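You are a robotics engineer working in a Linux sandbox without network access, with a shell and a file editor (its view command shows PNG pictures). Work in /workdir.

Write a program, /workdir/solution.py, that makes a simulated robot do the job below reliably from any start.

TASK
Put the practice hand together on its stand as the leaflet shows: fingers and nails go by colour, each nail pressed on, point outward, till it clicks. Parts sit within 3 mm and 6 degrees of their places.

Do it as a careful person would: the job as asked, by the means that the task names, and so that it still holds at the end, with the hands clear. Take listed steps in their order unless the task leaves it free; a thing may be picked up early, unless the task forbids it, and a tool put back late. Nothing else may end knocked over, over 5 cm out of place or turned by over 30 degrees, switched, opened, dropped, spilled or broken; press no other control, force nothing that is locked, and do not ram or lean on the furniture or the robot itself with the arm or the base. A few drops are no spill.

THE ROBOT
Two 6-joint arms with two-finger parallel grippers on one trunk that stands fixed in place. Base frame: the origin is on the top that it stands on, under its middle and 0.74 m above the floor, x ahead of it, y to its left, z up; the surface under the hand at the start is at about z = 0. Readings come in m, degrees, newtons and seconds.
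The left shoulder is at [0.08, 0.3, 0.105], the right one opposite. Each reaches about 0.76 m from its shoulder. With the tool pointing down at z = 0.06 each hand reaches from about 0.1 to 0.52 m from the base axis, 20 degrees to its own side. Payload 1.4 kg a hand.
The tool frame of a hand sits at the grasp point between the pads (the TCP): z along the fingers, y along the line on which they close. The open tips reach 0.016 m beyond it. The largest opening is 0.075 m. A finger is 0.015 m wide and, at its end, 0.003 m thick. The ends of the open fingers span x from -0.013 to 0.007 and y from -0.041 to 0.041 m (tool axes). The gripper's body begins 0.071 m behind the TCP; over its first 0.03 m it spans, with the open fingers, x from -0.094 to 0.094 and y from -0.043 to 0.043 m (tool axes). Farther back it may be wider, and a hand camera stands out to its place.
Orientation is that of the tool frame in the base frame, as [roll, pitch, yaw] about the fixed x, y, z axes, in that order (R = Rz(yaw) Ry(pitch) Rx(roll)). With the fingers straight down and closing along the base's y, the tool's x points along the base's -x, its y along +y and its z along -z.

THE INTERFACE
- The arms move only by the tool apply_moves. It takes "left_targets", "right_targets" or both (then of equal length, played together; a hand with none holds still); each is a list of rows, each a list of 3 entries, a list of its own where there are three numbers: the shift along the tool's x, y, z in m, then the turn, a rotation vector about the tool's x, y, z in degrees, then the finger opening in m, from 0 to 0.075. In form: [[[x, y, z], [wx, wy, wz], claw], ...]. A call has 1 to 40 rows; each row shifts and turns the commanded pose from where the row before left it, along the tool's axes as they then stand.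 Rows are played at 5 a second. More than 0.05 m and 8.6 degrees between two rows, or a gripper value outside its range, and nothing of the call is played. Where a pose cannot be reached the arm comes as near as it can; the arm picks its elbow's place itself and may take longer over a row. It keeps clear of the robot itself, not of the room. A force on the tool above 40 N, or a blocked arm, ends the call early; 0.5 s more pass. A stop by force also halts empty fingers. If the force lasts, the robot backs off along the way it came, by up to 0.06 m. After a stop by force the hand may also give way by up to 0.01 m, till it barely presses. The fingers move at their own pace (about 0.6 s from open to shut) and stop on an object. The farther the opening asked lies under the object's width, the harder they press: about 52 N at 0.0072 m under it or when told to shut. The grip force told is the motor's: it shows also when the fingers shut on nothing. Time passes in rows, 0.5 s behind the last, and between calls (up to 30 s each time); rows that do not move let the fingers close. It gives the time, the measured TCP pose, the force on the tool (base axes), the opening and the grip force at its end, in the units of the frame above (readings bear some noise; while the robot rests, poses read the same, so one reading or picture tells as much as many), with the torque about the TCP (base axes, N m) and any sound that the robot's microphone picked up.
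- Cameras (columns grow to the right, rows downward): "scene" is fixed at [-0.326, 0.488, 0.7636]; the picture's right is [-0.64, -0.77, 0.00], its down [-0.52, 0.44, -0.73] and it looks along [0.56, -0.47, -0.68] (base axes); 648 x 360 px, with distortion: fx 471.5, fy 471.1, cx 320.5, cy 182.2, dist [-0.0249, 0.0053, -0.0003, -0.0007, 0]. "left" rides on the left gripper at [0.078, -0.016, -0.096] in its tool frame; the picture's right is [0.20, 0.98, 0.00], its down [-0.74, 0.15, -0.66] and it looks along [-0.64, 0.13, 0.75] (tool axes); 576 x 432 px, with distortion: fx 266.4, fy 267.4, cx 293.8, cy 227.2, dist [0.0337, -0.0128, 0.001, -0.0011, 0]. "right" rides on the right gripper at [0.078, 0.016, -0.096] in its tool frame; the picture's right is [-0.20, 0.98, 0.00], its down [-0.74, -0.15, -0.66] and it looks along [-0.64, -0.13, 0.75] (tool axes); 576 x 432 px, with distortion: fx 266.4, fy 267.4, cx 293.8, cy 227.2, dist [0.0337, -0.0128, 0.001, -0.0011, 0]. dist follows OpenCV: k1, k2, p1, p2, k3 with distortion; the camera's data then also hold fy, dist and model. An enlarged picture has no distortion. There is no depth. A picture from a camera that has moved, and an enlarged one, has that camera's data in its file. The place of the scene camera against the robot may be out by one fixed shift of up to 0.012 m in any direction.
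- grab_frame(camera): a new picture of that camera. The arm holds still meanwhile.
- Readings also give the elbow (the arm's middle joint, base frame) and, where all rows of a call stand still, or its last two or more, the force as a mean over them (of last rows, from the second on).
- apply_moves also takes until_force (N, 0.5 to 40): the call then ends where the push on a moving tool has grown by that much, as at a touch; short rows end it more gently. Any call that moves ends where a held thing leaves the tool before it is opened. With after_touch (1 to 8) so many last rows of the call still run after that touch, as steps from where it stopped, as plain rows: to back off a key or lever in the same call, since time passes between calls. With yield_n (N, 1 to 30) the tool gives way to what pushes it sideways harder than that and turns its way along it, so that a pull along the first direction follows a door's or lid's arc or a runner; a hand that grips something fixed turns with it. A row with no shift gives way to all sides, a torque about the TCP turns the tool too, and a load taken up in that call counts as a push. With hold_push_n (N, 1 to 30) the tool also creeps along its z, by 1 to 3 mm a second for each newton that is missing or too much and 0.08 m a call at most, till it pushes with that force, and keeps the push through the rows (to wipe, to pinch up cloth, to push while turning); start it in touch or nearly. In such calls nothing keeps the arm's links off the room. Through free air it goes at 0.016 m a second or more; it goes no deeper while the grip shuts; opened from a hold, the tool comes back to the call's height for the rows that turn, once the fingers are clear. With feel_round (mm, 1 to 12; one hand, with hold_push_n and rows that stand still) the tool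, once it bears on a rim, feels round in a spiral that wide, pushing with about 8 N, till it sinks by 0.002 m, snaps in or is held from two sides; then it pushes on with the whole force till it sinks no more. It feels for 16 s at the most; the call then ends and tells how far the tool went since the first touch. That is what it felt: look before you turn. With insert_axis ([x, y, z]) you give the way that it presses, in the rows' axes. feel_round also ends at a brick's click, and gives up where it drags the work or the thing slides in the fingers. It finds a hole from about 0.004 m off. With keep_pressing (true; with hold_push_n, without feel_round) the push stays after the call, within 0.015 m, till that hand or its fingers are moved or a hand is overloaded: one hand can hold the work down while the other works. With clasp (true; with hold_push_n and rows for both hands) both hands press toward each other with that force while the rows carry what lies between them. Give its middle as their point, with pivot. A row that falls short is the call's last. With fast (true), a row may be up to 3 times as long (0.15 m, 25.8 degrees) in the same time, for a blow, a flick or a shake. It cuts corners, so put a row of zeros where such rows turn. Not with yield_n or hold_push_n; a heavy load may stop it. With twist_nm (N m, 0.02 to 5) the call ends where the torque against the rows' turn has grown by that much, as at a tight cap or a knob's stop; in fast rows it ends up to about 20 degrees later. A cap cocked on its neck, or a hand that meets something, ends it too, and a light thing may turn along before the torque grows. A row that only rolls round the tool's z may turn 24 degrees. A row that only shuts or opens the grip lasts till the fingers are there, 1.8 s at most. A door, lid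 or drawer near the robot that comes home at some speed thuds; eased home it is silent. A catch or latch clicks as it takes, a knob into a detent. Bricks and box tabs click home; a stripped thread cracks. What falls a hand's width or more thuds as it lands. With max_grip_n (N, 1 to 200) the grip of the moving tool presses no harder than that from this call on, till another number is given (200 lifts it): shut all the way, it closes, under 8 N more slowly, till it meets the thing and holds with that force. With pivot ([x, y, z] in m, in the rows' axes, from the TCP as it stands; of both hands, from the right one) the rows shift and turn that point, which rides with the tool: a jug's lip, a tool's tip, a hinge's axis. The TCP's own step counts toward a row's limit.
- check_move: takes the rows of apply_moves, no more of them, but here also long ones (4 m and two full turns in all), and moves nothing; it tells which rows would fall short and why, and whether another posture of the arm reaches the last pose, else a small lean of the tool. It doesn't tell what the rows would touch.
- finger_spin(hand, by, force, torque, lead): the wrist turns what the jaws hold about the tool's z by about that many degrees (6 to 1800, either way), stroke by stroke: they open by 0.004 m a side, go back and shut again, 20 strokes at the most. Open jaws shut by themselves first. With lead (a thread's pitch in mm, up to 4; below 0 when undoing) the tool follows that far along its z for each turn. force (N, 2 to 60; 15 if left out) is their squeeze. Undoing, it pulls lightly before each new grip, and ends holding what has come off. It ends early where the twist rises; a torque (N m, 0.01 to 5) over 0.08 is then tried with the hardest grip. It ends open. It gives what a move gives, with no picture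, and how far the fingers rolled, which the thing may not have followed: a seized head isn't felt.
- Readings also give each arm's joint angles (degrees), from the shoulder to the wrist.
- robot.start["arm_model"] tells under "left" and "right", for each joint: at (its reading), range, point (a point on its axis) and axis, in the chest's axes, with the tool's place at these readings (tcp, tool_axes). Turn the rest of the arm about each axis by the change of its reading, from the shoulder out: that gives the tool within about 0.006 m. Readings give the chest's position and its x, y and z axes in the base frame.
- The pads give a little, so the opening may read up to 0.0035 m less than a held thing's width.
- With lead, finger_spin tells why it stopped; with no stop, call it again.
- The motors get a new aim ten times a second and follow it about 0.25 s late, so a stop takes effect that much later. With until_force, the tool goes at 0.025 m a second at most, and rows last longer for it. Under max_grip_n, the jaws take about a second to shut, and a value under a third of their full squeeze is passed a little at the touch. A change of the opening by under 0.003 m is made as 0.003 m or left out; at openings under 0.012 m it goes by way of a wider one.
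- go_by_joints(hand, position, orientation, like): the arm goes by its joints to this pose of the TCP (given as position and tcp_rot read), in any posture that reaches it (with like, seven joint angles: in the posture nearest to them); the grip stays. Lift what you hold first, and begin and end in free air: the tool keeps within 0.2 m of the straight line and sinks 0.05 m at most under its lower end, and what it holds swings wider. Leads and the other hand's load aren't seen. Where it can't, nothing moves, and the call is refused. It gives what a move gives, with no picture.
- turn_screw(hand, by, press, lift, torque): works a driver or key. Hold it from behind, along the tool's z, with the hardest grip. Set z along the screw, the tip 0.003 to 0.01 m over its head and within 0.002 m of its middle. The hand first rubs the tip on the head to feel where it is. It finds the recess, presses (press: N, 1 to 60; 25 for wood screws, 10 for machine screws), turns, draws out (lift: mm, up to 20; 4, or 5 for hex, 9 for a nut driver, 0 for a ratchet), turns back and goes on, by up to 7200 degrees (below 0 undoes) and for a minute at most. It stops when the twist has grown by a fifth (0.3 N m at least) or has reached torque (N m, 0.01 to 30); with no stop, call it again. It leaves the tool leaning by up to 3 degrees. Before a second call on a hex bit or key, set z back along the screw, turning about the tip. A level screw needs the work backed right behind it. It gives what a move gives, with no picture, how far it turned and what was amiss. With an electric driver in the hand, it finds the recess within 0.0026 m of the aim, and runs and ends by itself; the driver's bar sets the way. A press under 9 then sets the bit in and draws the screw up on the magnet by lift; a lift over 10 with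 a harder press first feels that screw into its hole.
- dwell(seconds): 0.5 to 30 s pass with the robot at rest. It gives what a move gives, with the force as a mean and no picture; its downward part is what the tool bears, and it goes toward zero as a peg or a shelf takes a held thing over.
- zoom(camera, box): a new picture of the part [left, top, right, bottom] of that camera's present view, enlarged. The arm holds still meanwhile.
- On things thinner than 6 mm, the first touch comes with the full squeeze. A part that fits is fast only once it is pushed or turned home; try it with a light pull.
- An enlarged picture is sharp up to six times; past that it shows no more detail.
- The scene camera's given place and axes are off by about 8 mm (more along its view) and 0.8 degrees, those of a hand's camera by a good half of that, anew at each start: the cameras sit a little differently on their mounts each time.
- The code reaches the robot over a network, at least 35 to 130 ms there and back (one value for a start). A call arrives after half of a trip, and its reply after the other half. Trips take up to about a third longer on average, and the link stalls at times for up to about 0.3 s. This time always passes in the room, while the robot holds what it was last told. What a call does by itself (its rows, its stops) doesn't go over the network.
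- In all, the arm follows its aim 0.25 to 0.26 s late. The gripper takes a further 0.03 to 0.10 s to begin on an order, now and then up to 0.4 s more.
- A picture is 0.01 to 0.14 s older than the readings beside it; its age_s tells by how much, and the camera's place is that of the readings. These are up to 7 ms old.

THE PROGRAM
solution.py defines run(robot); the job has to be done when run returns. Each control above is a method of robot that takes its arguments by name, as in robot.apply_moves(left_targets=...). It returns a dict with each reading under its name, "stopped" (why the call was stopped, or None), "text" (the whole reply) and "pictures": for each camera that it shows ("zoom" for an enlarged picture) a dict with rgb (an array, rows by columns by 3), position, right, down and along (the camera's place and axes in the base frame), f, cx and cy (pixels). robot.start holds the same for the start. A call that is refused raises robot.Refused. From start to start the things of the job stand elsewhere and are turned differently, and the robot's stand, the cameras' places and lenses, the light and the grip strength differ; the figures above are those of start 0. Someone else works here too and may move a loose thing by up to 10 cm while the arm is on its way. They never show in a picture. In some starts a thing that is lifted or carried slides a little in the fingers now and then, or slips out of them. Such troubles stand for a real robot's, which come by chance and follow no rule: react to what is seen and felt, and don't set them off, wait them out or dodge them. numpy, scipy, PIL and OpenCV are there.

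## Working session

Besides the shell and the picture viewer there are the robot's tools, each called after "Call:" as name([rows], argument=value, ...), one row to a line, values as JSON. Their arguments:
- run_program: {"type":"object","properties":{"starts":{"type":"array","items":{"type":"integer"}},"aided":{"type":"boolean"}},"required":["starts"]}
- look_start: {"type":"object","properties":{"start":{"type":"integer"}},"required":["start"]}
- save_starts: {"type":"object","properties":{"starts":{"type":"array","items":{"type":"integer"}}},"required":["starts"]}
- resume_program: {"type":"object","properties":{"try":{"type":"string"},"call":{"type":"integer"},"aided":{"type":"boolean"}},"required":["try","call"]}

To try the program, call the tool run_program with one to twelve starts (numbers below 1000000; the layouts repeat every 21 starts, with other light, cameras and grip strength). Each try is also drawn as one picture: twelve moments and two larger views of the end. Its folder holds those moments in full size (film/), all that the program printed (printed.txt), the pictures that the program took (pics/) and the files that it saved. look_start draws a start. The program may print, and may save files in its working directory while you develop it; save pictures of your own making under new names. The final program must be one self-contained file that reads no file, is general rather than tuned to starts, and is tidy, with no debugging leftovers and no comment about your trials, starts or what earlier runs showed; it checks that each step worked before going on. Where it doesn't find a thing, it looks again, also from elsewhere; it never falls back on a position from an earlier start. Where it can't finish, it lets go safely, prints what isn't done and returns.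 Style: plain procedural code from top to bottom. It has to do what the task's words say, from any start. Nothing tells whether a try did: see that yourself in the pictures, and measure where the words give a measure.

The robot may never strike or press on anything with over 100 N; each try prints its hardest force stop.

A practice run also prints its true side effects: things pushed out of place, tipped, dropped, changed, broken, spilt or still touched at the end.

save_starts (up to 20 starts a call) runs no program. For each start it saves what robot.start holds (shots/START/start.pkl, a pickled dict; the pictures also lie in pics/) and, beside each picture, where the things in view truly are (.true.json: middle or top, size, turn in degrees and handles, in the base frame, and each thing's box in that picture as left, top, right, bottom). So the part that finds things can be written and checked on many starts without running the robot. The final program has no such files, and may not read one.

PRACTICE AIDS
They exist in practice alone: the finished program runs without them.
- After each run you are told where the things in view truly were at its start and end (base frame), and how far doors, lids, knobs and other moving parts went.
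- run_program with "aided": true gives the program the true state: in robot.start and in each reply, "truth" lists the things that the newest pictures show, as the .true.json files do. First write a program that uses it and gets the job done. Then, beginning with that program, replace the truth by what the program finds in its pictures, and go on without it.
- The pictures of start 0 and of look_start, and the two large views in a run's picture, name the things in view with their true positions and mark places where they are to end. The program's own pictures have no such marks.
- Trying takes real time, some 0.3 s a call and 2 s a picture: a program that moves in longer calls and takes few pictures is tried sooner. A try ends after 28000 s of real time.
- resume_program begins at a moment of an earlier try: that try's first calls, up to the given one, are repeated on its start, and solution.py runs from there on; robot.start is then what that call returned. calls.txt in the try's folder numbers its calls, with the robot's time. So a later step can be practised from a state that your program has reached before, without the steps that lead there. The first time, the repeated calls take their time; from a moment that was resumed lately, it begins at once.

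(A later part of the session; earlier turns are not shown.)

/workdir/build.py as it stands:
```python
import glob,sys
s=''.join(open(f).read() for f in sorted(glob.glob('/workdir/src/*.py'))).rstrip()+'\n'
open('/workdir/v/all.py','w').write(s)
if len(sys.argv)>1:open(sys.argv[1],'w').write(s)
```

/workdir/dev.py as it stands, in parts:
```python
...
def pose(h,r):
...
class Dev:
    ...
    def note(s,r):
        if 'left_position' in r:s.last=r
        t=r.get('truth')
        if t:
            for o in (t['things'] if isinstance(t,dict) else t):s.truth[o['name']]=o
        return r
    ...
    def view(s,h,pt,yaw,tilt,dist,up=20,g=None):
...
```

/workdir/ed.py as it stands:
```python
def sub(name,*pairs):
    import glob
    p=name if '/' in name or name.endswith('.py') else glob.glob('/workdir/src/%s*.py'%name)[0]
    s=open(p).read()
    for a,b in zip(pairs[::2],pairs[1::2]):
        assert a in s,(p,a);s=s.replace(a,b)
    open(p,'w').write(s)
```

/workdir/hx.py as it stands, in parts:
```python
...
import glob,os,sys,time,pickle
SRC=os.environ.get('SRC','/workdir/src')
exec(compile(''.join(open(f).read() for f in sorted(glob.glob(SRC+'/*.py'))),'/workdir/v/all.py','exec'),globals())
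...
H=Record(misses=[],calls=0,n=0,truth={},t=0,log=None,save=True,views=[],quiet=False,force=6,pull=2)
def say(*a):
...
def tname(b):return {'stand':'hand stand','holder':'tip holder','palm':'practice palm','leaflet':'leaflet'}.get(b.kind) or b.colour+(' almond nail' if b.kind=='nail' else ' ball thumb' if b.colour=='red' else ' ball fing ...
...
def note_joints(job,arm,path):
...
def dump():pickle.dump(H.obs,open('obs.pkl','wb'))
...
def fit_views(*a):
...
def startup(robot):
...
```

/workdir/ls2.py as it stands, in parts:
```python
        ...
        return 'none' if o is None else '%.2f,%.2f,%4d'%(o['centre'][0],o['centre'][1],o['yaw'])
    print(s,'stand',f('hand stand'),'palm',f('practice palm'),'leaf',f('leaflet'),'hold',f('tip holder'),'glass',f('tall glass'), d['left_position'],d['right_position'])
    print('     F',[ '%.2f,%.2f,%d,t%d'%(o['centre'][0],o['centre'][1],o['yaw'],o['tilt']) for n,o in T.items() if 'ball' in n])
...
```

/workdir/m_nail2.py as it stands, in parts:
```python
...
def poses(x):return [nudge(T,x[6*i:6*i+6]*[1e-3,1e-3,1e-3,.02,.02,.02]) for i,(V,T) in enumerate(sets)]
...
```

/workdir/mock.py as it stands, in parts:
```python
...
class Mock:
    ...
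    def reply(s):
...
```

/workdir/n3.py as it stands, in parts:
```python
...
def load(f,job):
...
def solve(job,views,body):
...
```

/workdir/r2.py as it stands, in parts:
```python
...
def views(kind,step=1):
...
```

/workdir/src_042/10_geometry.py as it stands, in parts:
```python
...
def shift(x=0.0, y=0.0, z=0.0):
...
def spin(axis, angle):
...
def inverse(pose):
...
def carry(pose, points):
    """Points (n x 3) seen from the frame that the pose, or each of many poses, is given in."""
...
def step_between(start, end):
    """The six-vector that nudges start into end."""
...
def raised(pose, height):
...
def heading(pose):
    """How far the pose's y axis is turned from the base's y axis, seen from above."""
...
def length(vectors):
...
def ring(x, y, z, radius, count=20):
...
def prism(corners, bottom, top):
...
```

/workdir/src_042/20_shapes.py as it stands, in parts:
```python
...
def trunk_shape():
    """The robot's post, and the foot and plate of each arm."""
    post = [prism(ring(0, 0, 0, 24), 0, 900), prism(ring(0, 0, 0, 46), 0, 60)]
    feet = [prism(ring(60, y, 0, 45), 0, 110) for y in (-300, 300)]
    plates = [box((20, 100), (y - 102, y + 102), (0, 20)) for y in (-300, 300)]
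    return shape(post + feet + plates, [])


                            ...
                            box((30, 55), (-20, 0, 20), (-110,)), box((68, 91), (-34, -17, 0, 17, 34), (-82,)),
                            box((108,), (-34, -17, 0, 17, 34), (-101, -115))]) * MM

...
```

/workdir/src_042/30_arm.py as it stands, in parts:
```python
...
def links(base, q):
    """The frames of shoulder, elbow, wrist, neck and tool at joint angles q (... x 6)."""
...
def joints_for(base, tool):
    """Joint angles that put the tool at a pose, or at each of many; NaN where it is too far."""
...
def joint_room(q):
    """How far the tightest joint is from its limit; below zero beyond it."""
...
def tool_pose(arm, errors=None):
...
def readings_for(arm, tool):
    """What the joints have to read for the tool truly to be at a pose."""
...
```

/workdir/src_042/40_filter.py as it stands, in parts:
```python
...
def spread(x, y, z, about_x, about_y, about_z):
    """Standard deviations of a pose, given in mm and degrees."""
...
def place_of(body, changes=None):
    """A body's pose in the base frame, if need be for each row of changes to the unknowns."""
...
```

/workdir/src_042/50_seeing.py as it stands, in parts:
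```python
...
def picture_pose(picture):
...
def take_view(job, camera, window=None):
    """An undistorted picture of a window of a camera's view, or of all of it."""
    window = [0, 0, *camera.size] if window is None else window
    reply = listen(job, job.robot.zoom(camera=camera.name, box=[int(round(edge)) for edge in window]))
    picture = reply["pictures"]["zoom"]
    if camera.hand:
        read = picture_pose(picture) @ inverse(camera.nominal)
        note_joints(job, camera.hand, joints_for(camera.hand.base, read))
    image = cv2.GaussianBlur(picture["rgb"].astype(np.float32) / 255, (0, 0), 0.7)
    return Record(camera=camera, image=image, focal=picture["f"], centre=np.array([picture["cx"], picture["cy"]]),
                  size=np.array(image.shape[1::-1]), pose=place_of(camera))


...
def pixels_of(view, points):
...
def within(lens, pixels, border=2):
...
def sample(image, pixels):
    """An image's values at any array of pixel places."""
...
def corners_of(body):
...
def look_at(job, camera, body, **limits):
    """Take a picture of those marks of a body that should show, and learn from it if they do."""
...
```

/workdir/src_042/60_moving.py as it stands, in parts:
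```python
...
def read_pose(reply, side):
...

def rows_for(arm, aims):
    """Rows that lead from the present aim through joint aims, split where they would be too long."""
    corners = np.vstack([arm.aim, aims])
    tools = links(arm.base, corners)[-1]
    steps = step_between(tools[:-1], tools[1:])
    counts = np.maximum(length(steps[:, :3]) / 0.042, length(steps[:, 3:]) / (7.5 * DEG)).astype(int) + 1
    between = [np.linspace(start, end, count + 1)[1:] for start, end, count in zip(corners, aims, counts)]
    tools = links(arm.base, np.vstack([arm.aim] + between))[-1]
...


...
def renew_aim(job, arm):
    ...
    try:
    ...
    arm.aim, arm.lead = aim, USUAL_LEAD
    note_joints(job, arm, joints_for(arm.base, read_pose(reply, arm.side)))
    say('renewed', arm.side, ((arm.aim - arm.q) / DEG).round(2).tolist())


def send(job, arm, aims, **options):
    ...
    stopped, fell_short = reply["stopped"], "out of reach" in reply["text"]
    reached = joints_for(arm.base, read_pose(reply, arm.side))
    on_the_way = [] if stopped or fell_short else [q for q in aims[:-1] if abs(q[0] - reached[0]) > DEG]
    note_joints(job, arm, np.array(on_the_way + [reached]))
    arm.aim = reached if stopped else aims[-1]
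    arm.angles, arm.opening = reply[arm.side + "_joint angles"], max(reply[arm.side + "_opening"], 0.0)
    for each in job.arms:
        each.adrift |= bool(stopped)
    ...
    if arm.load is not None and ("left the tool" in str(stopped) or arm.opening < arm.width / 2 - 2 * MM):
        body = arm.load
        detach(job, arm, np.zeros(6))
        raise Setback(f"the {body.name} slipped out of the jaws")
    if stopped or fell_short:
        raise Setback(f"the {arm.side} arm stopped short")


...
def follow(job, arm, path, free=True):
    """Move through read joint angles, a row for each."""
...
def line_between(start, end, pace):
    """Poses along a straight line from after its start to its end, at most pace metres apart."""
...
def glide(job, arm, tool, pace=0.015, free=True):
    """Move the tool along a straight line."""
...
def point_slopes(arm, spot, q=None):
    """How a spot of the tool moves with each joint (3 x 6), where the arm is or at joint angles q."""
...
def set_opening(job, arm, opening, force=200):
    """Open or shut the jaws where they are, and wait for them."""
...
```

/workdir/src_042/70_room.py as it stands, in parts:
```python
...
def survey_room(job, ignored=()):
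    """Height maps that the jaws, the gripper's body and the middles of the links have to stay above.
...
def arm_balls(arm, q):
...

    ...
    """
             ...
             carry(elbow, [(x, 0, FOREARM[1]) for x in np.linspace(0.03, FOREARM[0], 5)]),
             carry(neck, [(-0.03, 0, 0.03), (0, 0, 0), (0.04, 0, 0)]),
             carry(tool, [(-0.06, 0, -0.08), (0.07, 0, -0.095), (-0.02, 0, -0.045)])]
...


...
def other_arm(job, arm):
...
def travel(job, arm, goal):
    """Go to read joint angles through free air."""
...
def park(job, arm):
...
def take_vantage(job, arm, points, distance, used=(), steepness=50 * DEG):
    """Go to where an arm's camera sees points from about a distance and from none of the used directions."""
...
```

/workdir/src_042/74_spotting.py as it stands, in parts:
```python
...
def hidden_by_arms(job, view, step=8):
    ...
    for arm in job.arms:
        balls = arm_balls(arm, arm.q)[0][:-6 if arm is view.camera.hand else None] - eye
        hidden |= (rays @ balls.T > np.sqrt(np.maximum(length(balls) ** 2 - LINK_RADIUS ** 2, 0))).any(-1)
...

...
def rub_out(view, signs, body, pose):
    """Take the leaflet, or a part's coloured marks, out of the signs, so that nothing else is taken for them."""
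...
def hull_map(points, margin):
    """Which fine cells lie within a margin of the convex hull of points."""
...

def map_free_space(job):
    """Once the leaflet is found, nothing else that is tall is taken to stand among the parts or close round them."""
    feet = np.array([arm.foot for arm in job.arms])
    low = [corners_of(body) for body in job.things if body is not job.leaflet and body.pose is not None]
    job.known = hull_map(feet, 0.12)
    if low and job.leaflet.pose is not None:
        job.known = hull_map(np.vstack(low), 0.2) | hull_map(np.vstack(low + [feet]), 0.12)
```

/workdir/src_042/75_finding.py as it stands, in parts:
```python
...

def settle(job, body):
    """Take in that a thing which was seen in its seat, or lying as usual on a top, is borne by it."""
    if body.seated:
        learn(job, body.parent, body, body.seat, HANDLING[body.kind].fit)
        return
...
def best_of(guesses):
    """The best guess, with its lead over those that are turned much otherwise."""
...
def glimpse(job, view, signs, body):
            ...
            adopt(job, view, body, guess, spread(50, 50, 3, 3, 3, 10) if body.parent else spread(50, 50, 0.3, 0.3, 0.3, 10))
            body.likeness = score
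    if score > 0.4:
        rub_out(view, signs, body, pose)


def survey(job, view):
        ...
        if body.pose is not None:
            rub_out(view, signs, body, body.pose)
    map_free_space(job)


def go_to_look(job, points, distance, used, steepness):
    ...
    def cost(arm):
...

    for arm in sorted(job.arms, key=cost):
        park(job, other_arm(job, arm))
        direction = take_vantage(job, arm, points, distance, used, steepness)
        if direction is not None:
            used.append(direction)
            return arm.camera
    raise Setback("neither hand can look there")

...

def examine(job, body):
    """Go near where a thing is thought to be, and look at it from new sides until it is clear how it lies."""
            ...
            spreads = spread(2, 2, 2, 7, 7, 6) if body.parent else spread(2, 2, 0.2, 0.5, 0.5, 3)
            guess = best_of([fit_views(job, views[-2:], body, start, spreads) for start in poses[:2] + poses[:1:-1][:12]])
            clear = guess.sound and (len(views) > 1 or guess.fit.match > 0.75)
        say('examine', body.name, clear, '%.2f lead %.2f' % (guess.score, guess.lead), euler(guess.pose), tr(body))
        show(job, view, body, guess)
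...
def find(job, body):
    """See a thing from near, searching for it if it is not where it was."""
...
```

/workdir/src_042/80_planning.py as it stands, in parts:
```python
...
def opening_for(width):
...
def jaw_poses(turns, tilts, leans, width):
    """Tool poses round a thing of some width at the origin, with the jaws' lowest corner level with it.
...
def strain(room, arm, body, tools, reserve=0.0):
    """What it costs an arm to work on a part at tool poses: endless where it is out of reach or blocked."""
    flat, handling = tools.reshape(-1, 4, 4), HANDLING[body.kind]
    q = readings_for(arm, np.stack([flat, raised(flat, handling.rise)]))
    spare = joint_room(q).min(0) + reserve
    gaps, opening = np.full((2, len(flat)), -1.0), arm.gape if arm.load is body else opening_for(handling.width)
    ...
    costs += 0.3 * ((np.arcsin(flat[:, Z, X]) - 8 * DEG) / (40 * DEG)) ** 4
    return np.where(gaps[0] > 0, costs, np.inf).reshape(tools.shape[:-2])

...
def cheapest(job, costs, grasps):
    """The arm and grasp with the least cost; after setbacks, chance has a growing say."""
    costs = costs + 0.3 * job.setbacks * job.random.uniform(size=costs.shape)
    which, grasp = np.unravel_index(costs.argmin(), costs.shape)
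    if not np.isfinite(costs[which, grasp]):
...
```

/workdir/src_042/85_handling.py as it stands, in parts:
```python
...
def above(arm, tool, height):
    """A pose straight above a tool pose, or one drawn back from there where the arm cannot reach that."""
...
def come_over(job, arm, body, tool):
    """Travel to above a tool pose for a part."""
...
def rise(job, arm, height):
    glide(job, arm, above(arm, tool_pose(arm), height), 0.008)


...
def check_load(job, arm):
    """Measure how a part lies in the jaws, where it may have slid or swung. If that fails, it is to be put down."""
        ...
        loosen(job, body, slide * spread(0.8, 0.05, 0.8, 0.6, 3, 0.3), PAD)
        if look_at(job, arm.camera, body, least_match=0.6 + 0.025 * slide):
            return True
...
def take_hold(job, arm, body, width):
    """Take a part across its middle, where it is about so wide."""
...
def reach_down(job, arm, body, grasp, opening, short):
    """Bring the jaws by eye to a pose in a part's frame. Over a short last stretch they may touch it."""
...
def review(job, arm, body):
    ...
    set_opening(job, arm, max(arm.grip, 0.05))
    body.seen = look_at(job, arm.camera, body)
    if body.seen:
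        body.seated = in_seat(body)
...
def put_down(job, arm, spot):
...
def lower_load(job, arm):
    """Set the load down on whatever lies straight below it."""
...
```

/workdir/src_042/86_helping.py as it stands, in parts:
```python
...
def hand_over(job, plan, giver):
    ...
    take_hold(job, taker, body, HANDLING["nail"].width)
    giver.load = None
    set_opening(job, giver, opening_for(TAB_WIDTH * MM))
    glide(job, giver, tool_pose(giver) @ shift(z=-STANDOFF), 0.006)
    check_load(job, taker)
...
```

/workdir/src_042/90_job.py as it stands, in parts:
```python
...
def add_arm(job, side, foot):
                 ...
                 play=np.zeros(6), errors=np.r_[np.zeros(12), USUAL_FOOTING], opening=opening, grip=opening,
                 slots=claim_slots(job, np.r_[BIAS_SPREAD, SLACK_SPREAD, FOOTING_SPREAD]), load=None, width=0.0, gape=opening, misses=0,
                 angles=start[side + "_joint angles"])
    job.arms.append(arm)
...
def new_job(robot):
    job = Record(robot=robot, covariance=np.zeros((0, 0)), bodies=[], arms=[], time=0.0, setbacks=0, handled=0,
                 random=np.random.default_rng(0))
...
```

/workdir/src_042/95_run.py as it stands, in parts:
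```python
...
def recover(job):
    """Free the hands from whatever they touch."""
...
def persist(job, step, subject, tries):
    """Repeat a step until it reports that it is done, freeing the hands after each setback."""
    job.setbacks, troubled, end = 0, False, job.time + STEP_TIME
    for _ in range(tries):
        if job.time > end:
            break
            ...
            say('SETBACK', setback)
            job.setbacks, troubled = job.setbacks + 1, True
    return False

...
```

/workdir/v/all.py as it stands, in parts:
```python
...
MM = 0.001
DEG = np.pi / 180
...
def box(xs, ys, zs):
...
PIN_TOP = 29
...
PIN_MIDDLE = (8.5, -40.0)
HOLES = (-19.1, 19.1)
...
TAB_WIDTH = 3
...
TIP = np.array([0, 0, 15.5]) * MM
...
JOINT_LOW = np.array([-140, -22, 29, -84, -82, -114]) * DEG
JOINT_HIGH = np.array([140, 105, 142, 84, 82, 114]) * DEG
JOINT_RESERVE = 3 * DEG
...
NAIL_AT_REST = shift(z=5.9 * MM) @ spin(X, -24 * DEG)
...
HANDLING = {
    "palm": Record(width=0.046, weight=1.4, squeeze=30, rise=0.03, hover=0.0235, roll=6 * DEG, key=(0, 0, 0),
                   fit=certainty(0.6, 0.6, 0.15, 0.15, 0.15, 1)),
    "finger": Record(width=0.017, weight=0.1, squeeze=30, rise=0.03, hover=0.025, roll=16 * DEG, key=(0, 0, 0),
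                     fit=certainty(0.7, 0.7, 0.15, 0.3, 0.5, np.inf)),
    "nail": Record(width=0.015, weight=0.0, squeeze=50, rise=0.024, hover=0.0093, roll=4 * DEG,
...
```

```bash
cd /workdir && cat > e.py <<'E'
from ed import sub
# joints from pose and angles
sub('60','''def rows_for(arm, aims):''','''def read_joints(arm, tool):
    """Joint angles from a read tool pose. The angles that are told settle what the pose leaves vague."""
    q, (swing, lean, _, elbow, wrist, neck, roll) = joints_for(arm.base, tool), arm.angles
    mirror = -np.sign(arm.foot[Y])
    told = np.array([mirror * swing, lean, elbow, wrist, mirror * (neck - 90), mirror * roll]) * DEG
    slopes = step_between(tool, links(arm.base, q + 1e-6 * np.eye(6))[-1]) / 1e-6 * DEG / spread(1, 1, 1, 0.4, 0.4, 0.4)
    return q + np.linalg.solve(slopes @ slopes.T + np.eye(6), told - q)


def note_reading(job, arm, reply, on_the_way=()):
    arm.angles, arm.opening = reply[arm.side + "_joint angles"], max(reply[arm.side + "_opening"], 0.0)
    reached = read_joints(arm, read_pose(reply, arm.side))
    note_joints(job, arm, np.array([q for q in on_the_way if abs(q[0] - reached[0]) > DEG] + [reached]))


def rows_for(arm, aims):''',
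'''    note_joints(job, arm, joints_for(arm.base, read_pose(reply, arm.side)))
''','''    note_reading(job, arm, reply)
''',
'''    reached = joints_for(arm.base, read_pose(reply, arm.side))
    on_the_way = [] if stopped or fell_short else [q for q in aims[:-1] if abs(q[0] - reached[0]) > DEG]
    note_joints(job, arm, np.array(on_the_way + [reached]))
    arm.aim = reached if stopped else aims[-1]
    arm.angles, arm.opening = reply[arm.side + "_joint angles"], max(reply[arm.side + "_opening"], 0.0)
''','''    note_reading(job, arm, reply, [] if stopped or fell_short else aims[:-1])
    arm.aim = arm.q if stopped else aims[-1]
''')
sub('50','''        read = picture_pose(picture) @ inverse(camera.nominal)
        note_joints(job, camera.hand, joints_for(camera.hand.base, read))
''','''        note_joints(job, camera.hand, read_joints(camera.hand, picture_pose(picture) @ inverse(camera.nominal)))
''')
# collision model
sub('70','[(-0.03, 0, 0.03), (0, 0, 0), (0.04, 0, 0)]','[(-0.03, 0, 0.03), (0, 0, 0.045), (0, 0, 0), (0.04, 0, 0)]')
sub('74','[:-6 if arm','[:-7 if arm')
sub('20','box((108,), (-34, -17, 0, 17, 34), (-101, -115))','box((108,), (-34, -17, 0, 17, 34), (-101, -115)), box((112,), (-17, 17), (-140,))',
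'''    post = [prism(ring(0, 0, 0, 24), 0, 900), prism(ring(0, 0, 0, 46), 0, 60)]
''','''    post = [prism(ring(0, 0, 0, 50), 0, 900)]
''')
# known ground
sub('74','''def map_free_space(job):
    """Once the leaflet is found, nothing else that is tall is taken to stand among the parts or close round them."""
    feet = np.array([arm.foot for arm in job.arms])
    low = [corners_of(body) for body in job.things if body is not job.leaflet and body.pose is not None]
    job.known = hull_map(feet, 0.12)
    if low and job.leaflet.pose is not None:
        job.known = hull_map(np.vstack(low), 0.2) | hull_map(np.vstack(low + [feet]), 0.12)
''','''def map_free_space(job, found=None):
    """Once the leaflet is found, nothing else that is tall is taken to stand among the parts or close round them."""
    if found is not None and found is not job.leaflet:
        job.ground.append(corners_of(found))
    feet = np.array([arm.foot for arm in job.arms])
    job.known = hull_map(feet, 0.12)
    if job.ground and job.leaflet.pose is not None:
        job.known = hull_map(np.vstack(job.ground), 0.2) | hull_map(np.vstack(job.ground + [feet]), 0.12)
''')
sub('75','''            body.likeness = score
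''','''            body.likeness = score
            if guess.sound and body.kind != "nail":
                map_free_space(job, body)
''','''            rub_out(view, signs, body, body.pose)
    map_free_space(job)
''','''            rub_out(view, signs, body, body.pose)
''','''    for arm in sorted(job.arms, key=cost):
        park(job, other_arm(job, arm))
        direction = take_vantage(job, arm, points, distance, used, steepness)
        if direction is not None:
            used.append(direction)
            return arm.camera
''','''    for farther in (1, 1.8):
        for arm in sorted(job.arms, key=cost):
            park(job, other_arm(job, arm))
            direction = take_vantage(job, arm, points, farther * distance, used, steepness)
            if direction is not None:
                used.append(direction)
                return arm.camera
''','''            guess = best_of([fit_views(job, views[-2:], body, start, spreads) for start in poses[:2] + poses[:1:-1][:12]])
            clear = guess.sound and (len(views) > 1 or guess.fit.match > 0.75)
''','''            guesses = [fit_views(job, views[-2:], body, start, spreads) for start in poses[:2] + poses[:1:-1][:12]]
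            told = [each for each in guesses if body is not job.stand or job.palm.seated or pins_show(view, each.pose)]
            guess = best_of(told or guesses)
            clear = guess.sound and (len(views) > 1 or guess.fit.match > 0.75) and (bool(told) or left == 0)
''','''            settle(job, body)
            return True
''','''            settle(job, body)
            map_free_space(job, body)
            return True
''','''def examine(job, body):''','''def pins_show(view, pose):
    """Whether the heads of both pins show where a pose of the stand has them. Only they tell which way it faces."""
    rings = np.array([[ring(PIN_MIDDLE[X], PIN_MIDDLE[Y] + at, PIN_TOP, radius) for at in HOLES] for radius in (1.5, 9)])
    pixels = pixels_of(view, carry(pose, rings * MM))
    heads, around = np.median(sample(view.image, pixels).mean(-1), -1)
    return within(view, pixels).all() and (heads > 1.15 * around).all()


def examine(job, body):''')
sub('90','setbacks=0, handled=0,','handled=0, ground=[],','misses=0,\n','misses=0, tried=None, failures=[],\n')
# remember where a setback came
sub('80','''    return np.where(gaps[0] > 0''','''    for failure in arm.failures:
        costs += np.exp(-(length(flat[:, :3, 3] - failure[:3, 3]) / 0.03) ** 2 - ((flat - failure)[:, :3, :3] ** 2).sum((1, 2)) / 0.2)
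    return np.where(gaps[0] > 0''','''    """The arm and grasp with the least cost; after setbacks, chance has a growing say."""
    costs = costs + 0.3 * job.setbacks * job.random.uniform(size=costs.shape)
''','''    """The arm and the grasp with the least cost."""
''','''endless where it is out of reach or blocked."""''','''endless where it is out of reach or blocked.

    It costs more near poses at which the arm has had a setback.
    """''')
sub('85','''    park(job, other_arm(job, arm))
    low = above''','''    park(job, other_arm(job, arm))
    arm.tried = tool
    low = above''','''    glide(job, arm, above(arm, tool_pose(arm), height), 0.008)
''','''    """Lift the tool straight, or by shoulder and elbow where a joint's limit forbids that."""
    tools = line_between(tool_pose(arm), above(arm, tool_pose(arm), height), 0.008)
    path = readings_for(arm, tools)
    if len(path) < 2 or joint_room(path).min() < -JOINT_RESERVE:
        slopes = point_slopes(arm, TIP)[Z] * (0, 1, 1, 0, 0, 0)
        path = np.linspace(arm.q, np.clip(arm.q + height * slopes / (slopes @ slopes), JOINT_LOW, JOINT_HIGH), 6)[1:]
    follow(job, arm, path)
''','''    body = arm.load
    come_over(job, arm, body, spot @ inverse(body.pose))
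    check_load(job, arm)
    glide(job, arm, raised(spot @ inverse(body.pose), 0.015))
    lower_load(job, arm)
''','''    """Put the load down at a pose, unless it swings so far on the way that another has to be chosen."""
    body, held = arm.load, arm.load.pose
    come_over(job, arm, body, spot @ inverse(held))
    check_load(job, arm)
    if length(step_between(held, body.pose)[3:]) < 10 * DEG:
        glide(job, arm, raised(spot @ inverse(body.pose), 0.015))
        lower_load(job, arm)
''','''    body.seen = look_at(job, arm.camera, body)
''','''    body.seen = look_at(job, arm.camera, body, least_match=0.75 if body.kind == "nail" else 0.55)
''','least_match=0.6 + 0.025 * slide','least_match=0.45 + 0.06 * slide')
sub('86','''    giver.load = None
    set_opening(job, giver, opening_for(TAB_WIDTH * MM))
''','''    giver.load = None
    set_opening(job, giver, (TAB_WIDTH + 2.5) * MM)
''')
sub('95','''    job.setbacks, troubled, end = 0, False, job.time + STEP_TIME
    for _ in range(tries):
''','''    troubled, end = False, job.time + STEP_TIME
    for arm in job.arms:
        arm.failures = []
    for _ in range(tries):
        for arm in job.arms:
            arm.tried = None
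''','''            job.setbacks, troubled = job.setbacks + 1, True
''','''            troubled = True
            for arm in job.arms:
                arm.failures += [] if arm.tried is None else [arm.tried]
''')
E
python3 e.py && python3 build.py && grep -n "setbacks" src/*.py; cat > sol_nails.py <<'E'
import sys; sys.path.insert(0,'/workdir')
import hx,traceback,pickle
from hx import *
def rec(job,arm,body):
    o=H.truth[tname(body)];return dict(est=place_of(body),tool=tool_pose(arm),tilt=o['tilt'],yaw=o['yaw'],centre=o['centre'])
def trial(job,body,rng,out):
    job.part=body
    if not body.seen:find(job,body)
    if abs(body.pose[2,0])>.3 or body.pose[2,2]<0:return
    room=survey_room(job,[body])
    for k in range(40):
        p=dict(tilt=rng.choice([-27,-18,-9,0,0,9,9,18]),lean=rng.choice([0,0,0,0,8,-8]),turn=rng.choice([-90,-90,-90,90]),depth=rng.choice([-.3,-.8,-.8,-2]),place=rng.choice([-2.5,-1.5]),sq=rng.choice([50,50,25]))
        g=shift(0,p['place']*MM,(p['depth']-abs(p['tilt'])/45-abs(p['lean'])/40)*MM)@jaw_poses(p['turn']*DEG,p['tilt']*DEG,p['lean']*DEG,.015)
        c=[strain(room,a,body,body.pose@g[None])[0] for a in job.arms]
        if min(c)<.6:break
    else:return
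    arm=job.arms[int(np.argmin(c))];HANDLING['nail'].squeeze=p['sq']
    reach_down(job,arm,body,g,opening_for(.015),0)
    p['pre']=inverse(tool_pose(arm))@body.pose;p['pretilt']=H.truth[tname(body)]['tilt']
    take_hold(job,arm,body,.015);p['op']=arm.opening;p['prior']=body.pose.copy()
    rise(job,arm,.035);H.save=2;p['ok']=check_load(job,arm);H.save=False;p['n']=H.n;p['rel']=body.pose.copy();p['cam']=arm.camera.pose.copy();p['m']=[rec(job,arm,body)]
    q0=arm.q.copy();P=place_of(body);n=0
    for pitch,roll in ((24,25),(24,-25),(0,25),(0,-25),(10,15),(10,-15)):
        q=readings_for(arm,raised(P,.025)@spin(X,pitch*DEG)@spin(Y,roll*DEG)@inverse(body.pose))
        if joint_room(q)>0 and n<2:
            try:travel(job,arm,q)
            except Setback:continue
            p['m'].append(rec(job,arm,body));n+=1
    out.append(p);pickle.dump(out,open('nails.pkl','wb'))
    put_down(job,arm,P@shift()@np.eye(4) if False else shift(*P[:2,3])@spin(Z,heading(P))@NAIL_AT_REST)
    if arm.load is not None:lower_load(job,arm)
def run(robot):
    H.save=False
    job=startup(robot);rng=np.random.default_rng(int(robot.start['left_position'][1]*1e4)+int(robot.start['right_position'][2]*1e4));out=[]
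    for k in range(25):
        if len(out)>=14:break
        try:trial(job,job.nails[k%5],rng,out)
        except (Setback,robot.Refused) as e:
            say('SETBACK',e)
            try:
                recover(job)
                for a in job.arms:
                    if a.load is not None:lower_load(job,a)
            except Exception:say('EXC',traceback.format_exc()[-600:])
        except Exception:say('EXC',traceback.format_exc()[-1200:]);break
E
cp sol_nails.py solution.py
```

```text
(no output)
```

Call:
run_program(starts=[483,486,491,492,493,496,501,502], aided=true)

```text
start 483: the program ran to its end; ended at 721 s after 485 calls; force stops 0; side effects: none; picture: runs/046_start483/film.png
truly, at the start (base frame, m): hand stand middle [0.361, 0.152, 0.015], turned -92.0 degrees; practice palm middle [0.232, 0.361, 0.011], turned -76.0 degrees; red ball thumb middle [0.146, 0.213, 0.008], turned 160.0 degrees; yellow ball finger middle [0.155, -0.029, 0.008], turned -75.0 degrees; green ball finger middle [0.227, -0.212, 0.008], turned -52.0 degrees; blue ball finger middle [0.256, 0.008, 0.008], turned 85.0 degrees; purple ball finger middle [0.096, -0.099, 0.008], turned 86.0 degrees; red almond nail middle [0.276, -0.124, 0.006], turned -138.0 degrees; yellow almond nail middle [0.446, -0.213, 0.006], turned 86.0 degrees; green almond nail middle [0.448, -0.027, 0.006], turned -69.0 degrees; blue almond nail middle [0.491, -0.132, 0.006], turned -138.0 degrees; purple almond nail middle [0.398, -0.103, 0.006], turned 114.0 degrees; tip holder middle [0.347, -0.105, 0.01], turned 90.0 degrees; leaflet middle [0.628, 0.22, 0.133], turned -86.0 degrees; tall glass middle [0.69, -0.399, 0.075], turned -90.0 degrees; art brush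 middle [0.705, -0.385, 0.125], turned 5.0 degrees
truly, at the end (base frame, m): hand stand middle [0.361, 0.152, 0.015], turned -92.0 degrees; practice palm middle [0.232, 0.361, 0.011], turned -76.0 degrees; red ball thumb middle [0.146, 0.213, 0.008], turned 160.0 degrees; yellow ball finger middle [0.155, -0.029, 0.008], turned -75.0 degrees; green ball finger middle [0.227, -0.212, 0.008], turned -52.0 degrees; blue ball finger middle [0.206, 0.015, 0.008], turned 85.0 degrees; purple ball finger middle [0.096, -0.099, 0.008], turned 86.0 degrees; red almond nail middle [0.275, -0.123, 0.006], turned -138.0 degrees; yellow almond nail middle [0.44, -0.212, 0.006], turned 87.0 degrees; green almond nail middle [0.446, -0.025, 0.006], turned -70.0 degrees; purple almond nail middle [0.395, -0.103, 0.006], turned 115.0 degrees; tip holder middle [0.347, -0.105, 0.01], turned 90.0 degrees

start 486: the program ran to its end; ended at 655 s after 481 calls; force stops 0; side effects: none; picture: runs/046_start486/film.png
truly, at the start (base frame, m): hand stand middle [0.34, -0.091, 0.015], turned 91.0 degrees; practice palm middle [0.126, 0.129, 0.011], turned -6.0 degrees; red ball thumb middle [0.333, -0.534, 0.008], turned 134.0 degrees; yellow ball finger middle [0.261, -0.27, 0.008], turned 26.0 degrees; green ball finger middle [0.157, -0.534, 0.008], turned -19.0 degrees; blue ball finger middle [0.169, -0.258, 0.008], turned 102.0 degrees; purple ball finger middle [0.244, -0.429, 0.008], turned 14.0 degrees; red almond nail middle [0.472, -0.32, 0.006], turned 30.0 degrees; yellow almond nail middle [0.461, -0.372, 0.006], turned -22.0 degrees; green almond nail middle [0.487, -0.264, 0.006], turned 7.0 degrees; blue almond nail middle [0.248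, -0.348, 0.006], turned -155.0 degrees; purple almond nail middle [0.295, -0.445, 0.006], turned 51.0 degrees; tip holder middle [0.347, -0.355, 0.01], turned 90.0 degrees; leaflet middle [0.609, 0.003, 0.133], turned -89.0 degrees
truly, at the end (base frame, m): hand stand middle [0.34, -0.091, 0.015], turned 91.0 degrees; practice palm middle [0.126, 0.129, 0.011], turned -6.0 degrees; red ball thumb middle [0.333, -0.534, 0.008], turned 134.0 degrees; yellow ball finger middle [0.261, -0.27, 0.008], turned 26.0 degrees; green ball finger middle [0.157, -0.534, 0.008], turned -19.0 degrees; blue ball finger middle [0.169, -0.258, 0.008], turned 102.0 degrees; purple ball finger middle [0.244, -0.429, 0.008], turned 14.0 degrees; red almond nail middle [0.465, -0.322, 0.006], turned 32.0 degrees; yellow almond nail middle [0.455, -0.37, 0.006], turned -19.0 degrees; green almond nail middle [0.484, -0.264, 0.006], turned 14.0 degrees; blue almond nail middle [0.241, -0.346, 0.006], turned -158.0 degrees; purple almond nail middle [0.293, -0.446, 0.006], turned 52.0 degrees; tip holder middle [0.347, -0.355, 0.01], turned 90.0 degrees

start 491: the program ran to its end; ended at 646 s after 464 calls; force stops 0; side effects: none; picture: runs/046_start491/film.png
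truly, at the start (base frame, m): hand stand middle [0.348, 0.148, 0.015], turned 83.0 degrees; practice palm middle [0.224, 0.454, 0.011], turned 153.0 degrees; red ball thumb middle [0.23, -0.118, 0.008], turned 44.0 degrees; yellow ball finger middle [0.251, -0.046, 0.008], turned -72.0 degrees; green ball finger middle [0.144, -0.245, 0.008], turned 21.0 degrees; blue ball finger middle [0.081, -0.02, 0.008], turned 10.0 degrees; purple ball finger middle [0.173, -0.039, 0.008], turned -173.0 degrees; red almond nail middle [0.381, -0.062, 0.006], turned -88.0 degrees; yellow almond nail middle [0.454, -0.121, 0.006], turned -83.0 degrees; green almond nail middle [0.343, -0.013, 0.02], turned 90.0 degrees; blue almond nail middle [0.32, -0.158, 0.006], turned -103.0 degrees; purple almond nail middle [0.524, -0.086, 0.006], turned -152.0 degrees; leaflet middle [0.629, 0.271, 0.133], turned -85.0 degrees; tip holder middle [0.347, -0.105, 0.01], turned 90.0 degrees; tall glass middle [0.69, -0.399, 0.075], turned -90.0 degrees
truly, at the end (base frame, m): hand stand middle [0.348, 0.148, 0.015], turned 83.0 degrees; practice palm middle [0.224, 0.454, 0.011], turned 153.0 degrees; red ball thumb middle [0.23, -0.118, 0.008], turned 44.0 degrees; yellow ball finger middle [0.251, -0.046, 0.008], turned -72.0 degrees; green ball finger middle [0.144, -0.245, 0.008], turned 21.0 degrees; blue ball finger middle [0.081, -0.02, 0.008], turned 10.0 degrees; purple ball finger middle [0.173, -0.039, 0.008], turned -173.0 degrees; red almond nail middle [0.381, -0.061, 0.006], turned -87.0 degrees; yellow almond nail middle [0.452, -0.123, 0.006], turned -84.0 degrees; green almond nail middle [0.308, -0.042, 0.005], turned -69.0 degrees; blue almond nail middle [0.322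, -0.184, 0.006], turned -124.0 degrees; purple almond nail middle [0.513, -0.083, 0.005], turned -151.0 degrees; tip holder middle [0.347, -0.108, 0.01], turned 90.0 degrees; tall glass middle [0.69, -0.399, 0.075], turned -90.0 degrees; leaflet middle [0.629, 0.271, 0.133], turned -85.0 degrees

start 492: the program ran to its end; ended at 794 s after 509 calls; force stops 0; side effects: none; picture: runs/046_start492/film.png
truly, at the start (base frame, m): hand stand middle [0.376, 0.197, 0.015], turned 40.0 degrees; practice palm middle [0.533, 0.365, 0.011], turned -67.0 degrees; red ball thumb middle [0.08, -0.123, 0.008], turned -158.0 degrees; yellow ball finger middle [0.164, 0.122, 0.008], turned 44.0 degrees; green ball finger middle [-0.026, 0.116, 0.008], turned -40.0 degrees; blue ball finger middle [0.189, 0.165, 0.008], turned 42.0 degrees; purple ball finger middle [0.138, 0.042, 0.008], turned 50.0 degrees; red almond nail middle [0.342, 0.009, 0.006], turned 21.0 degrees; yellow almond nail middle [0.081, -0.021, 0.006], turned 156.0 degrees; green almond nail middle [0.217, 0.058, 0.006], turned -174.0 degrees; blue almond nail middle [0.313, -0.044, 0.006], turned 12.0 degrees; purple almond nail middle [0.346, -0.078, 0.006], turned 20.0 degrees; art brush middle [0.262, -0.452, 0.125], turned -40.0 degrees; art brush middle [0.259, -0.465, 0.126], turned -37.0 degrees; tall glass middle [0.242, -0.452, 0.075], turned -135.0 degrees; art brush middle [0.244, -0.473, 0.126], turned -85.0 degrees
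truly, at the end (base frame, m): hand stand middle [0.376, 0.197, 0.015], turned 40.0 degrees; practice palm middle [0.533, 0.365, 0.011], turned -67.0 degrees; red ball thumb middle [0.08, -0.123, 0.008], turned -158.0 degrees; yellow ball finger middle [0.164, 0.122, 0.008], turned 44.0 degrees; green ball finger middle [-0.026, 0.116, 0.008], turned -40.0 degrees; blue ball finger middle [0.189, 0.165, 0.008], turned 42.0 degrees; purple ball finger middle [0.138, 0.042, 0.008], turned 50.0 degrees; red almond nail middle [0.343, 0.012, 0.006], turned 22.0 degrees; yellow almond nail middle [0.081, -0.021, 0.006], turned 156.0 degrees; green almond nail middle [0.208, 0.049, 0.005], turned 171.0 degrees; blue almond nail middle [0.309, -0.042, 0.006], turned 12.0 degrees; purple almond nail middle [0.346, -0.076, 0.006], turned 17.0 degrees; tip holder middle [0.209, 0.002, 0.01], turned 45.0 degrees; leaflet middle [0.623, -0.003, 0.133], turned -133.0 degrees; art brush middle [0.262, -0.452, 0.125], turned -40.0 degrees; art brush middle [0.259, -0.465, 0.126], turned -37.0 degrees

start 493: the program ran to its end; ended at 742 s after 496 calls; force stops 0; side effects: none; picture: runs/046_start493/film.png
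truly, at the start (base frame, m): hand stand middle [0.372, 0.131, 0.015], turned -84.0 degrees; practice palm middle [0.337, 0.381, 0.011], turned -68.0 degrees; red ball thumb middle [0.361, -0.351, 0.008], turned 87.0 degrees; yellow ball finger middle [0.219, -0.109, 0.008], turned 92.0 degrees; green ball finger middle [0.029, -0.118, 0.008], turned 86.0 degrees; blue ball finger middle [0.196, -0.04, 0.008], turned 73.0 degrees; purple ball finger middle [0.26, -0.203, 0.008], turned -53.0 degrees; red almond nail middle [0.266, -0.057, 0.006], turned -5.0 degrees; green almond nail middle [0.439, -0.093, 0.006], turned 3.0 degrees; blue almond nail middle [0.399, -0.112, 0.006], turned -177.0 degrees; purple almond nail middle [0.343, -0.201, 0.02], turned 90.0 degrees; tip holder middle [0.347, -0.155, 0.01], turned 90.0 degrees; leaflet middle [0.654, 0.165, 0.133], turned -90.0 degrees; tall glass middle [0.69, -0.449, 0.075], turned -90.0 degrees; art brush middle [0.705, -0.435, 0.125], turned 5.0 degrees; art brush middle [0.697, -0.468, 0.126], turned -72.0 degrees
truly, at the end (base frame, m): hand stand middle [0.372, 0.131, 0.015], turned -84.0 degrees; practice palm middle [0.337, 0.381, 0.011], turned -68.0 degrees; red ball thumb middle [0.361, -0.351, 0.008], turned 87.0 degrees; yellow ball finger middle [0.219, -0.109, 0.008], turned 92.0 degrees; green ball finger middle [0.029, -0.118, 0.008], turned 86.0 degrees; blue ball finger middle [0.196, -0.04, 0.008], turned 73.0 degrees; purple ball finger middle [0.26, -0.203, 0.008], turned -53.0 degrees; red almond nail middle [0.266, -0.052, 0.006], turned -6.0 degrees; green almond nail middle [0.437, -0.086, 0.006], turned 2.0 degrees; purple almond nail middle [0.337, -0.238, 0.011], turned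 89.0 degrees; tip holder middle [0.344, -0.156, 0.01], turned 88.0 degrees; leaflet middle [0.654, 0.165, 0.133], turned -90.0 degrees; tall glass middle [0.69, -0.449, 0.075], turned -90.0 degrees

start 496: the program ran to its end; ended at 627 s after 402 calls; force stops 0; side effects: none; picture: runs/046_start496/film.png
truly, at the start (base frame, m): hand stand middle [0.364, -0.204, 0.015], turned 133.0 degrees; practice palm middle [0.218, 0.024, 0.011], turned 67.0 degrees; red ball thumb middle [0.679, -0.539, 0.008], turned 129.0 degrees; yellow ball finger middle [0.395, -0.441, 0.008], turned 111.0 degrees; green ball finger middle [0.569, -0.578, 0.008], turned -88.0 degrees; blue ball finger middle [0.271, -0.399, 0.008], turned 113.0 degrees; purple ball finger middle [0.464, -0.508, 0.008], turned -136.0 degrees; red almond nail middle [0.469, -0.395, 0.006], turned -51.0 degrees; yellow almond nail middle [0.616, -0.529, 0.006], turned -162.0 degrees; blue almond nail middle [0.494, -0.454, 0.006], turned 35.0 degrees; purple almond nail middle [0.547, -0.431, 0.006], turned 168.0 degrees; leaflet middle [0.484, 0.039, 0.133], turned -46.0 degrees; cotton bud pot middle [0.065, 0.631, 0.048], turned -45.0 degrees
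truly, at the end (base frame, m): hand stand middle [0.364, -0.204, 0.015], turned 133.0 degrees; red ball thumb middle [0.679, -0.539, 0.008], turned 129.0 degrees; yellow ball finger middle [0.395, -0.441, 0.008], turned 111.0 degrees; green ball finger middle [0.569, -0.578, 0.008], turned -88.0 degrees; blue ball finger middle [0.271, -0.399, 0.008], turned 113.0 degrees; purple ball finger middle [0.464, -0.508, 0.008], turned -136.0 degrees; red almond nail middle [0.457, -0.386, 0.006], turned -53.0 degrees; yellow almond nail middle [0.616, -0.529, 0.006], turned -162.0 degrees; blue almond nail middle [0.489, -0.452, 0.006], turned 38.0 degrees; purple almond nail middle [0.562, -0.433, 0.005], turned 168.0 degrees; tip holder middle [0.567, -0.359, 0.01], turned 135.0 degrees

start 501: the program ran to its end; ended at 651 s after 478 calls; force stops 0; side effects: none; picture: runs/046_start501/film.png
truly, at the start (base frame, m): hand stand middle [0.318, -0.087, 0.015], turned 89.0 degrees; practice palm middle [0.252, 0.239, 0.011], turned -69.0 degrees; red ball thumb middle [0.071, -0.464, 0.008], turned -111.0 degrees; yellow ball finger middle [0.256, -0.292, 0.008], turned 108.0 degrees; blue ball finger middle [0.151, -0.243, 0.008], turned 83.0 degrees; purple ball finger middle [0.241, -0.365, 0.008], turned -144.0 degrees; red almond nail middle [0.343, -0.309, 0.02], turned 90.0 degrees; yellow almond nail middle [0.278, -0.516, 0.006], turned 35.0 degrees; green almond nail middle [0.423, -0.256, 0.006], turned 153.0 degrees; blue almond nail middle [0.467, -0.333, 0.006], turned -179.0 degrees; purple almond nail middle [0.434, -0.434, 0.006], turned -117.0 degrees; tip holder middle [0.347, -0.355, 0.01], turned 90.0 degrees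; leaflet middle [0.589, -0.052, 0.133], turned -85.0 degrees
truly, at the end (base frame, m): hand stand middle [0.318, -0.087, 0.015], turned 89.0 degrees; practice palm middle [0.252, 0.239, 0.011], turned -69.0 degrees; red ball thumb middle [0.071, -0.464, 0.008], turned -111.0 degrees; yellow ball finger middle [0.256, -0.292, 0.008], turned 108.0 degrees; green ball finger middle [0.225, -0.578, 0.008], turned 163.0 degrees; blue ball finger middle [0.151, -0.243, 0.008], turned 83.0 degrees; purple ball finger middle [0.162, -0.357, 0.008], turned -132.0 degrees; red almond nail middle [0.341, -0.311, 0.02], turned 90.0 degrees; green almond nail middle [0.422, -0.258, 0.006], turned 152.0 degrees; blue almond nail middle [0.472, -0.334, 0.006], turned 179.0 degrees; tip holder middle [0.345, -0.357, 0.01], turned 90.0 degrees; leaflet middle [0.589, -0.052, 0.133], turned -85.0 degrees; tall glass middle [0.69, -0.649, 0.075], turned -90.0 degrees; art brush middle [0.705, -0.635, 0.125], turned 5.0 degrees; art brush middle [0.712, -0.645, 0.126], turned 8.0 degrees; art brush middle [0.697, -0.668, 0.126], turned -72.0 degrees

start 502: the program ran to its end; ended at 747 s after 505 calls; force stops 0; side effects: none; picture: runs/046_start502/film.png
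truly, at the start (base frame, m): hand stand middle [0.288, 0.171, 0.015], turned 88.0 degrees; practice palm middle [0.299, 0.395, 0.011], turned 114.0 degrees; red ball thumb middle [0.144, -0.15, 0.008], turned -74.0 degrees; yellow ball finger middle [0.303, -0.005, 0.008], turned -71.0 degrees; green ball finger middle [0.264, -0.318, 0.008], turned 0.0 degrees; blue ball finger middle [0.172, -0.007, 0.008], turned 72.0 degrees; purple ball finger middle [0.237, -0.184, 0.008], turned 124.0 degrees; red almond nail middle [0.266, -0.104, 0.006], turned 94.0 degrees; yellow almond nail middle [0.358, -0.319, 0.006], turned 8.0 degrees; green almond nail middle [0.343, -0.063, 0.02], turned 90.0 degrees; blue almond nail middle [0.418, -0.084, 0.006], turned -7.0 degrees; purple almond nail middle [0.245, -0.238, 0.006], turned 53.0 degrees; tip holder middle [0.347, -0.155, 0.01], turned 90.0 degrees; leaflet middle [0.598, 0.039, 0.133], turned -77.0 degrees; tall glass middle [0.69, -0.449, 0.075], turned -90.0 degrees
truly, at the end (base frame, m): hand stand middle [0.288, 0.171, 0.015], turned 88.0 degrees; practice palm middle [0.299, 0.395, 0.011], turned 114.0 degrees; red ball thumb middle [0.144, -0.15, 0.008], turned -74.0 degrees; yellow ball finger middle [0.303, -0.005, 0.008], turned -71.0 degrees; green ball finger middle [0.264, -0.318, 0.008], turned 0.0 degrees; blue ball finger middle [0.115, -0.019, 0.008], turned 72.0 degrees; purple ball finger middle [0.237, -0.184, 0.008], turned 124.0 degrees; green almond nail middle [0.304, -0.06, 0.006], turned 84.0 degrees; blue almond nail middle [0.407, -0.086, 0.006], turned -7.0 degrees; purple almond nail middle [0.231, -0.234, 0.006], turned 57.0 degrees; tip holder middle [0.347, -0.154, 0.01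], turned 90.0 degrees
```

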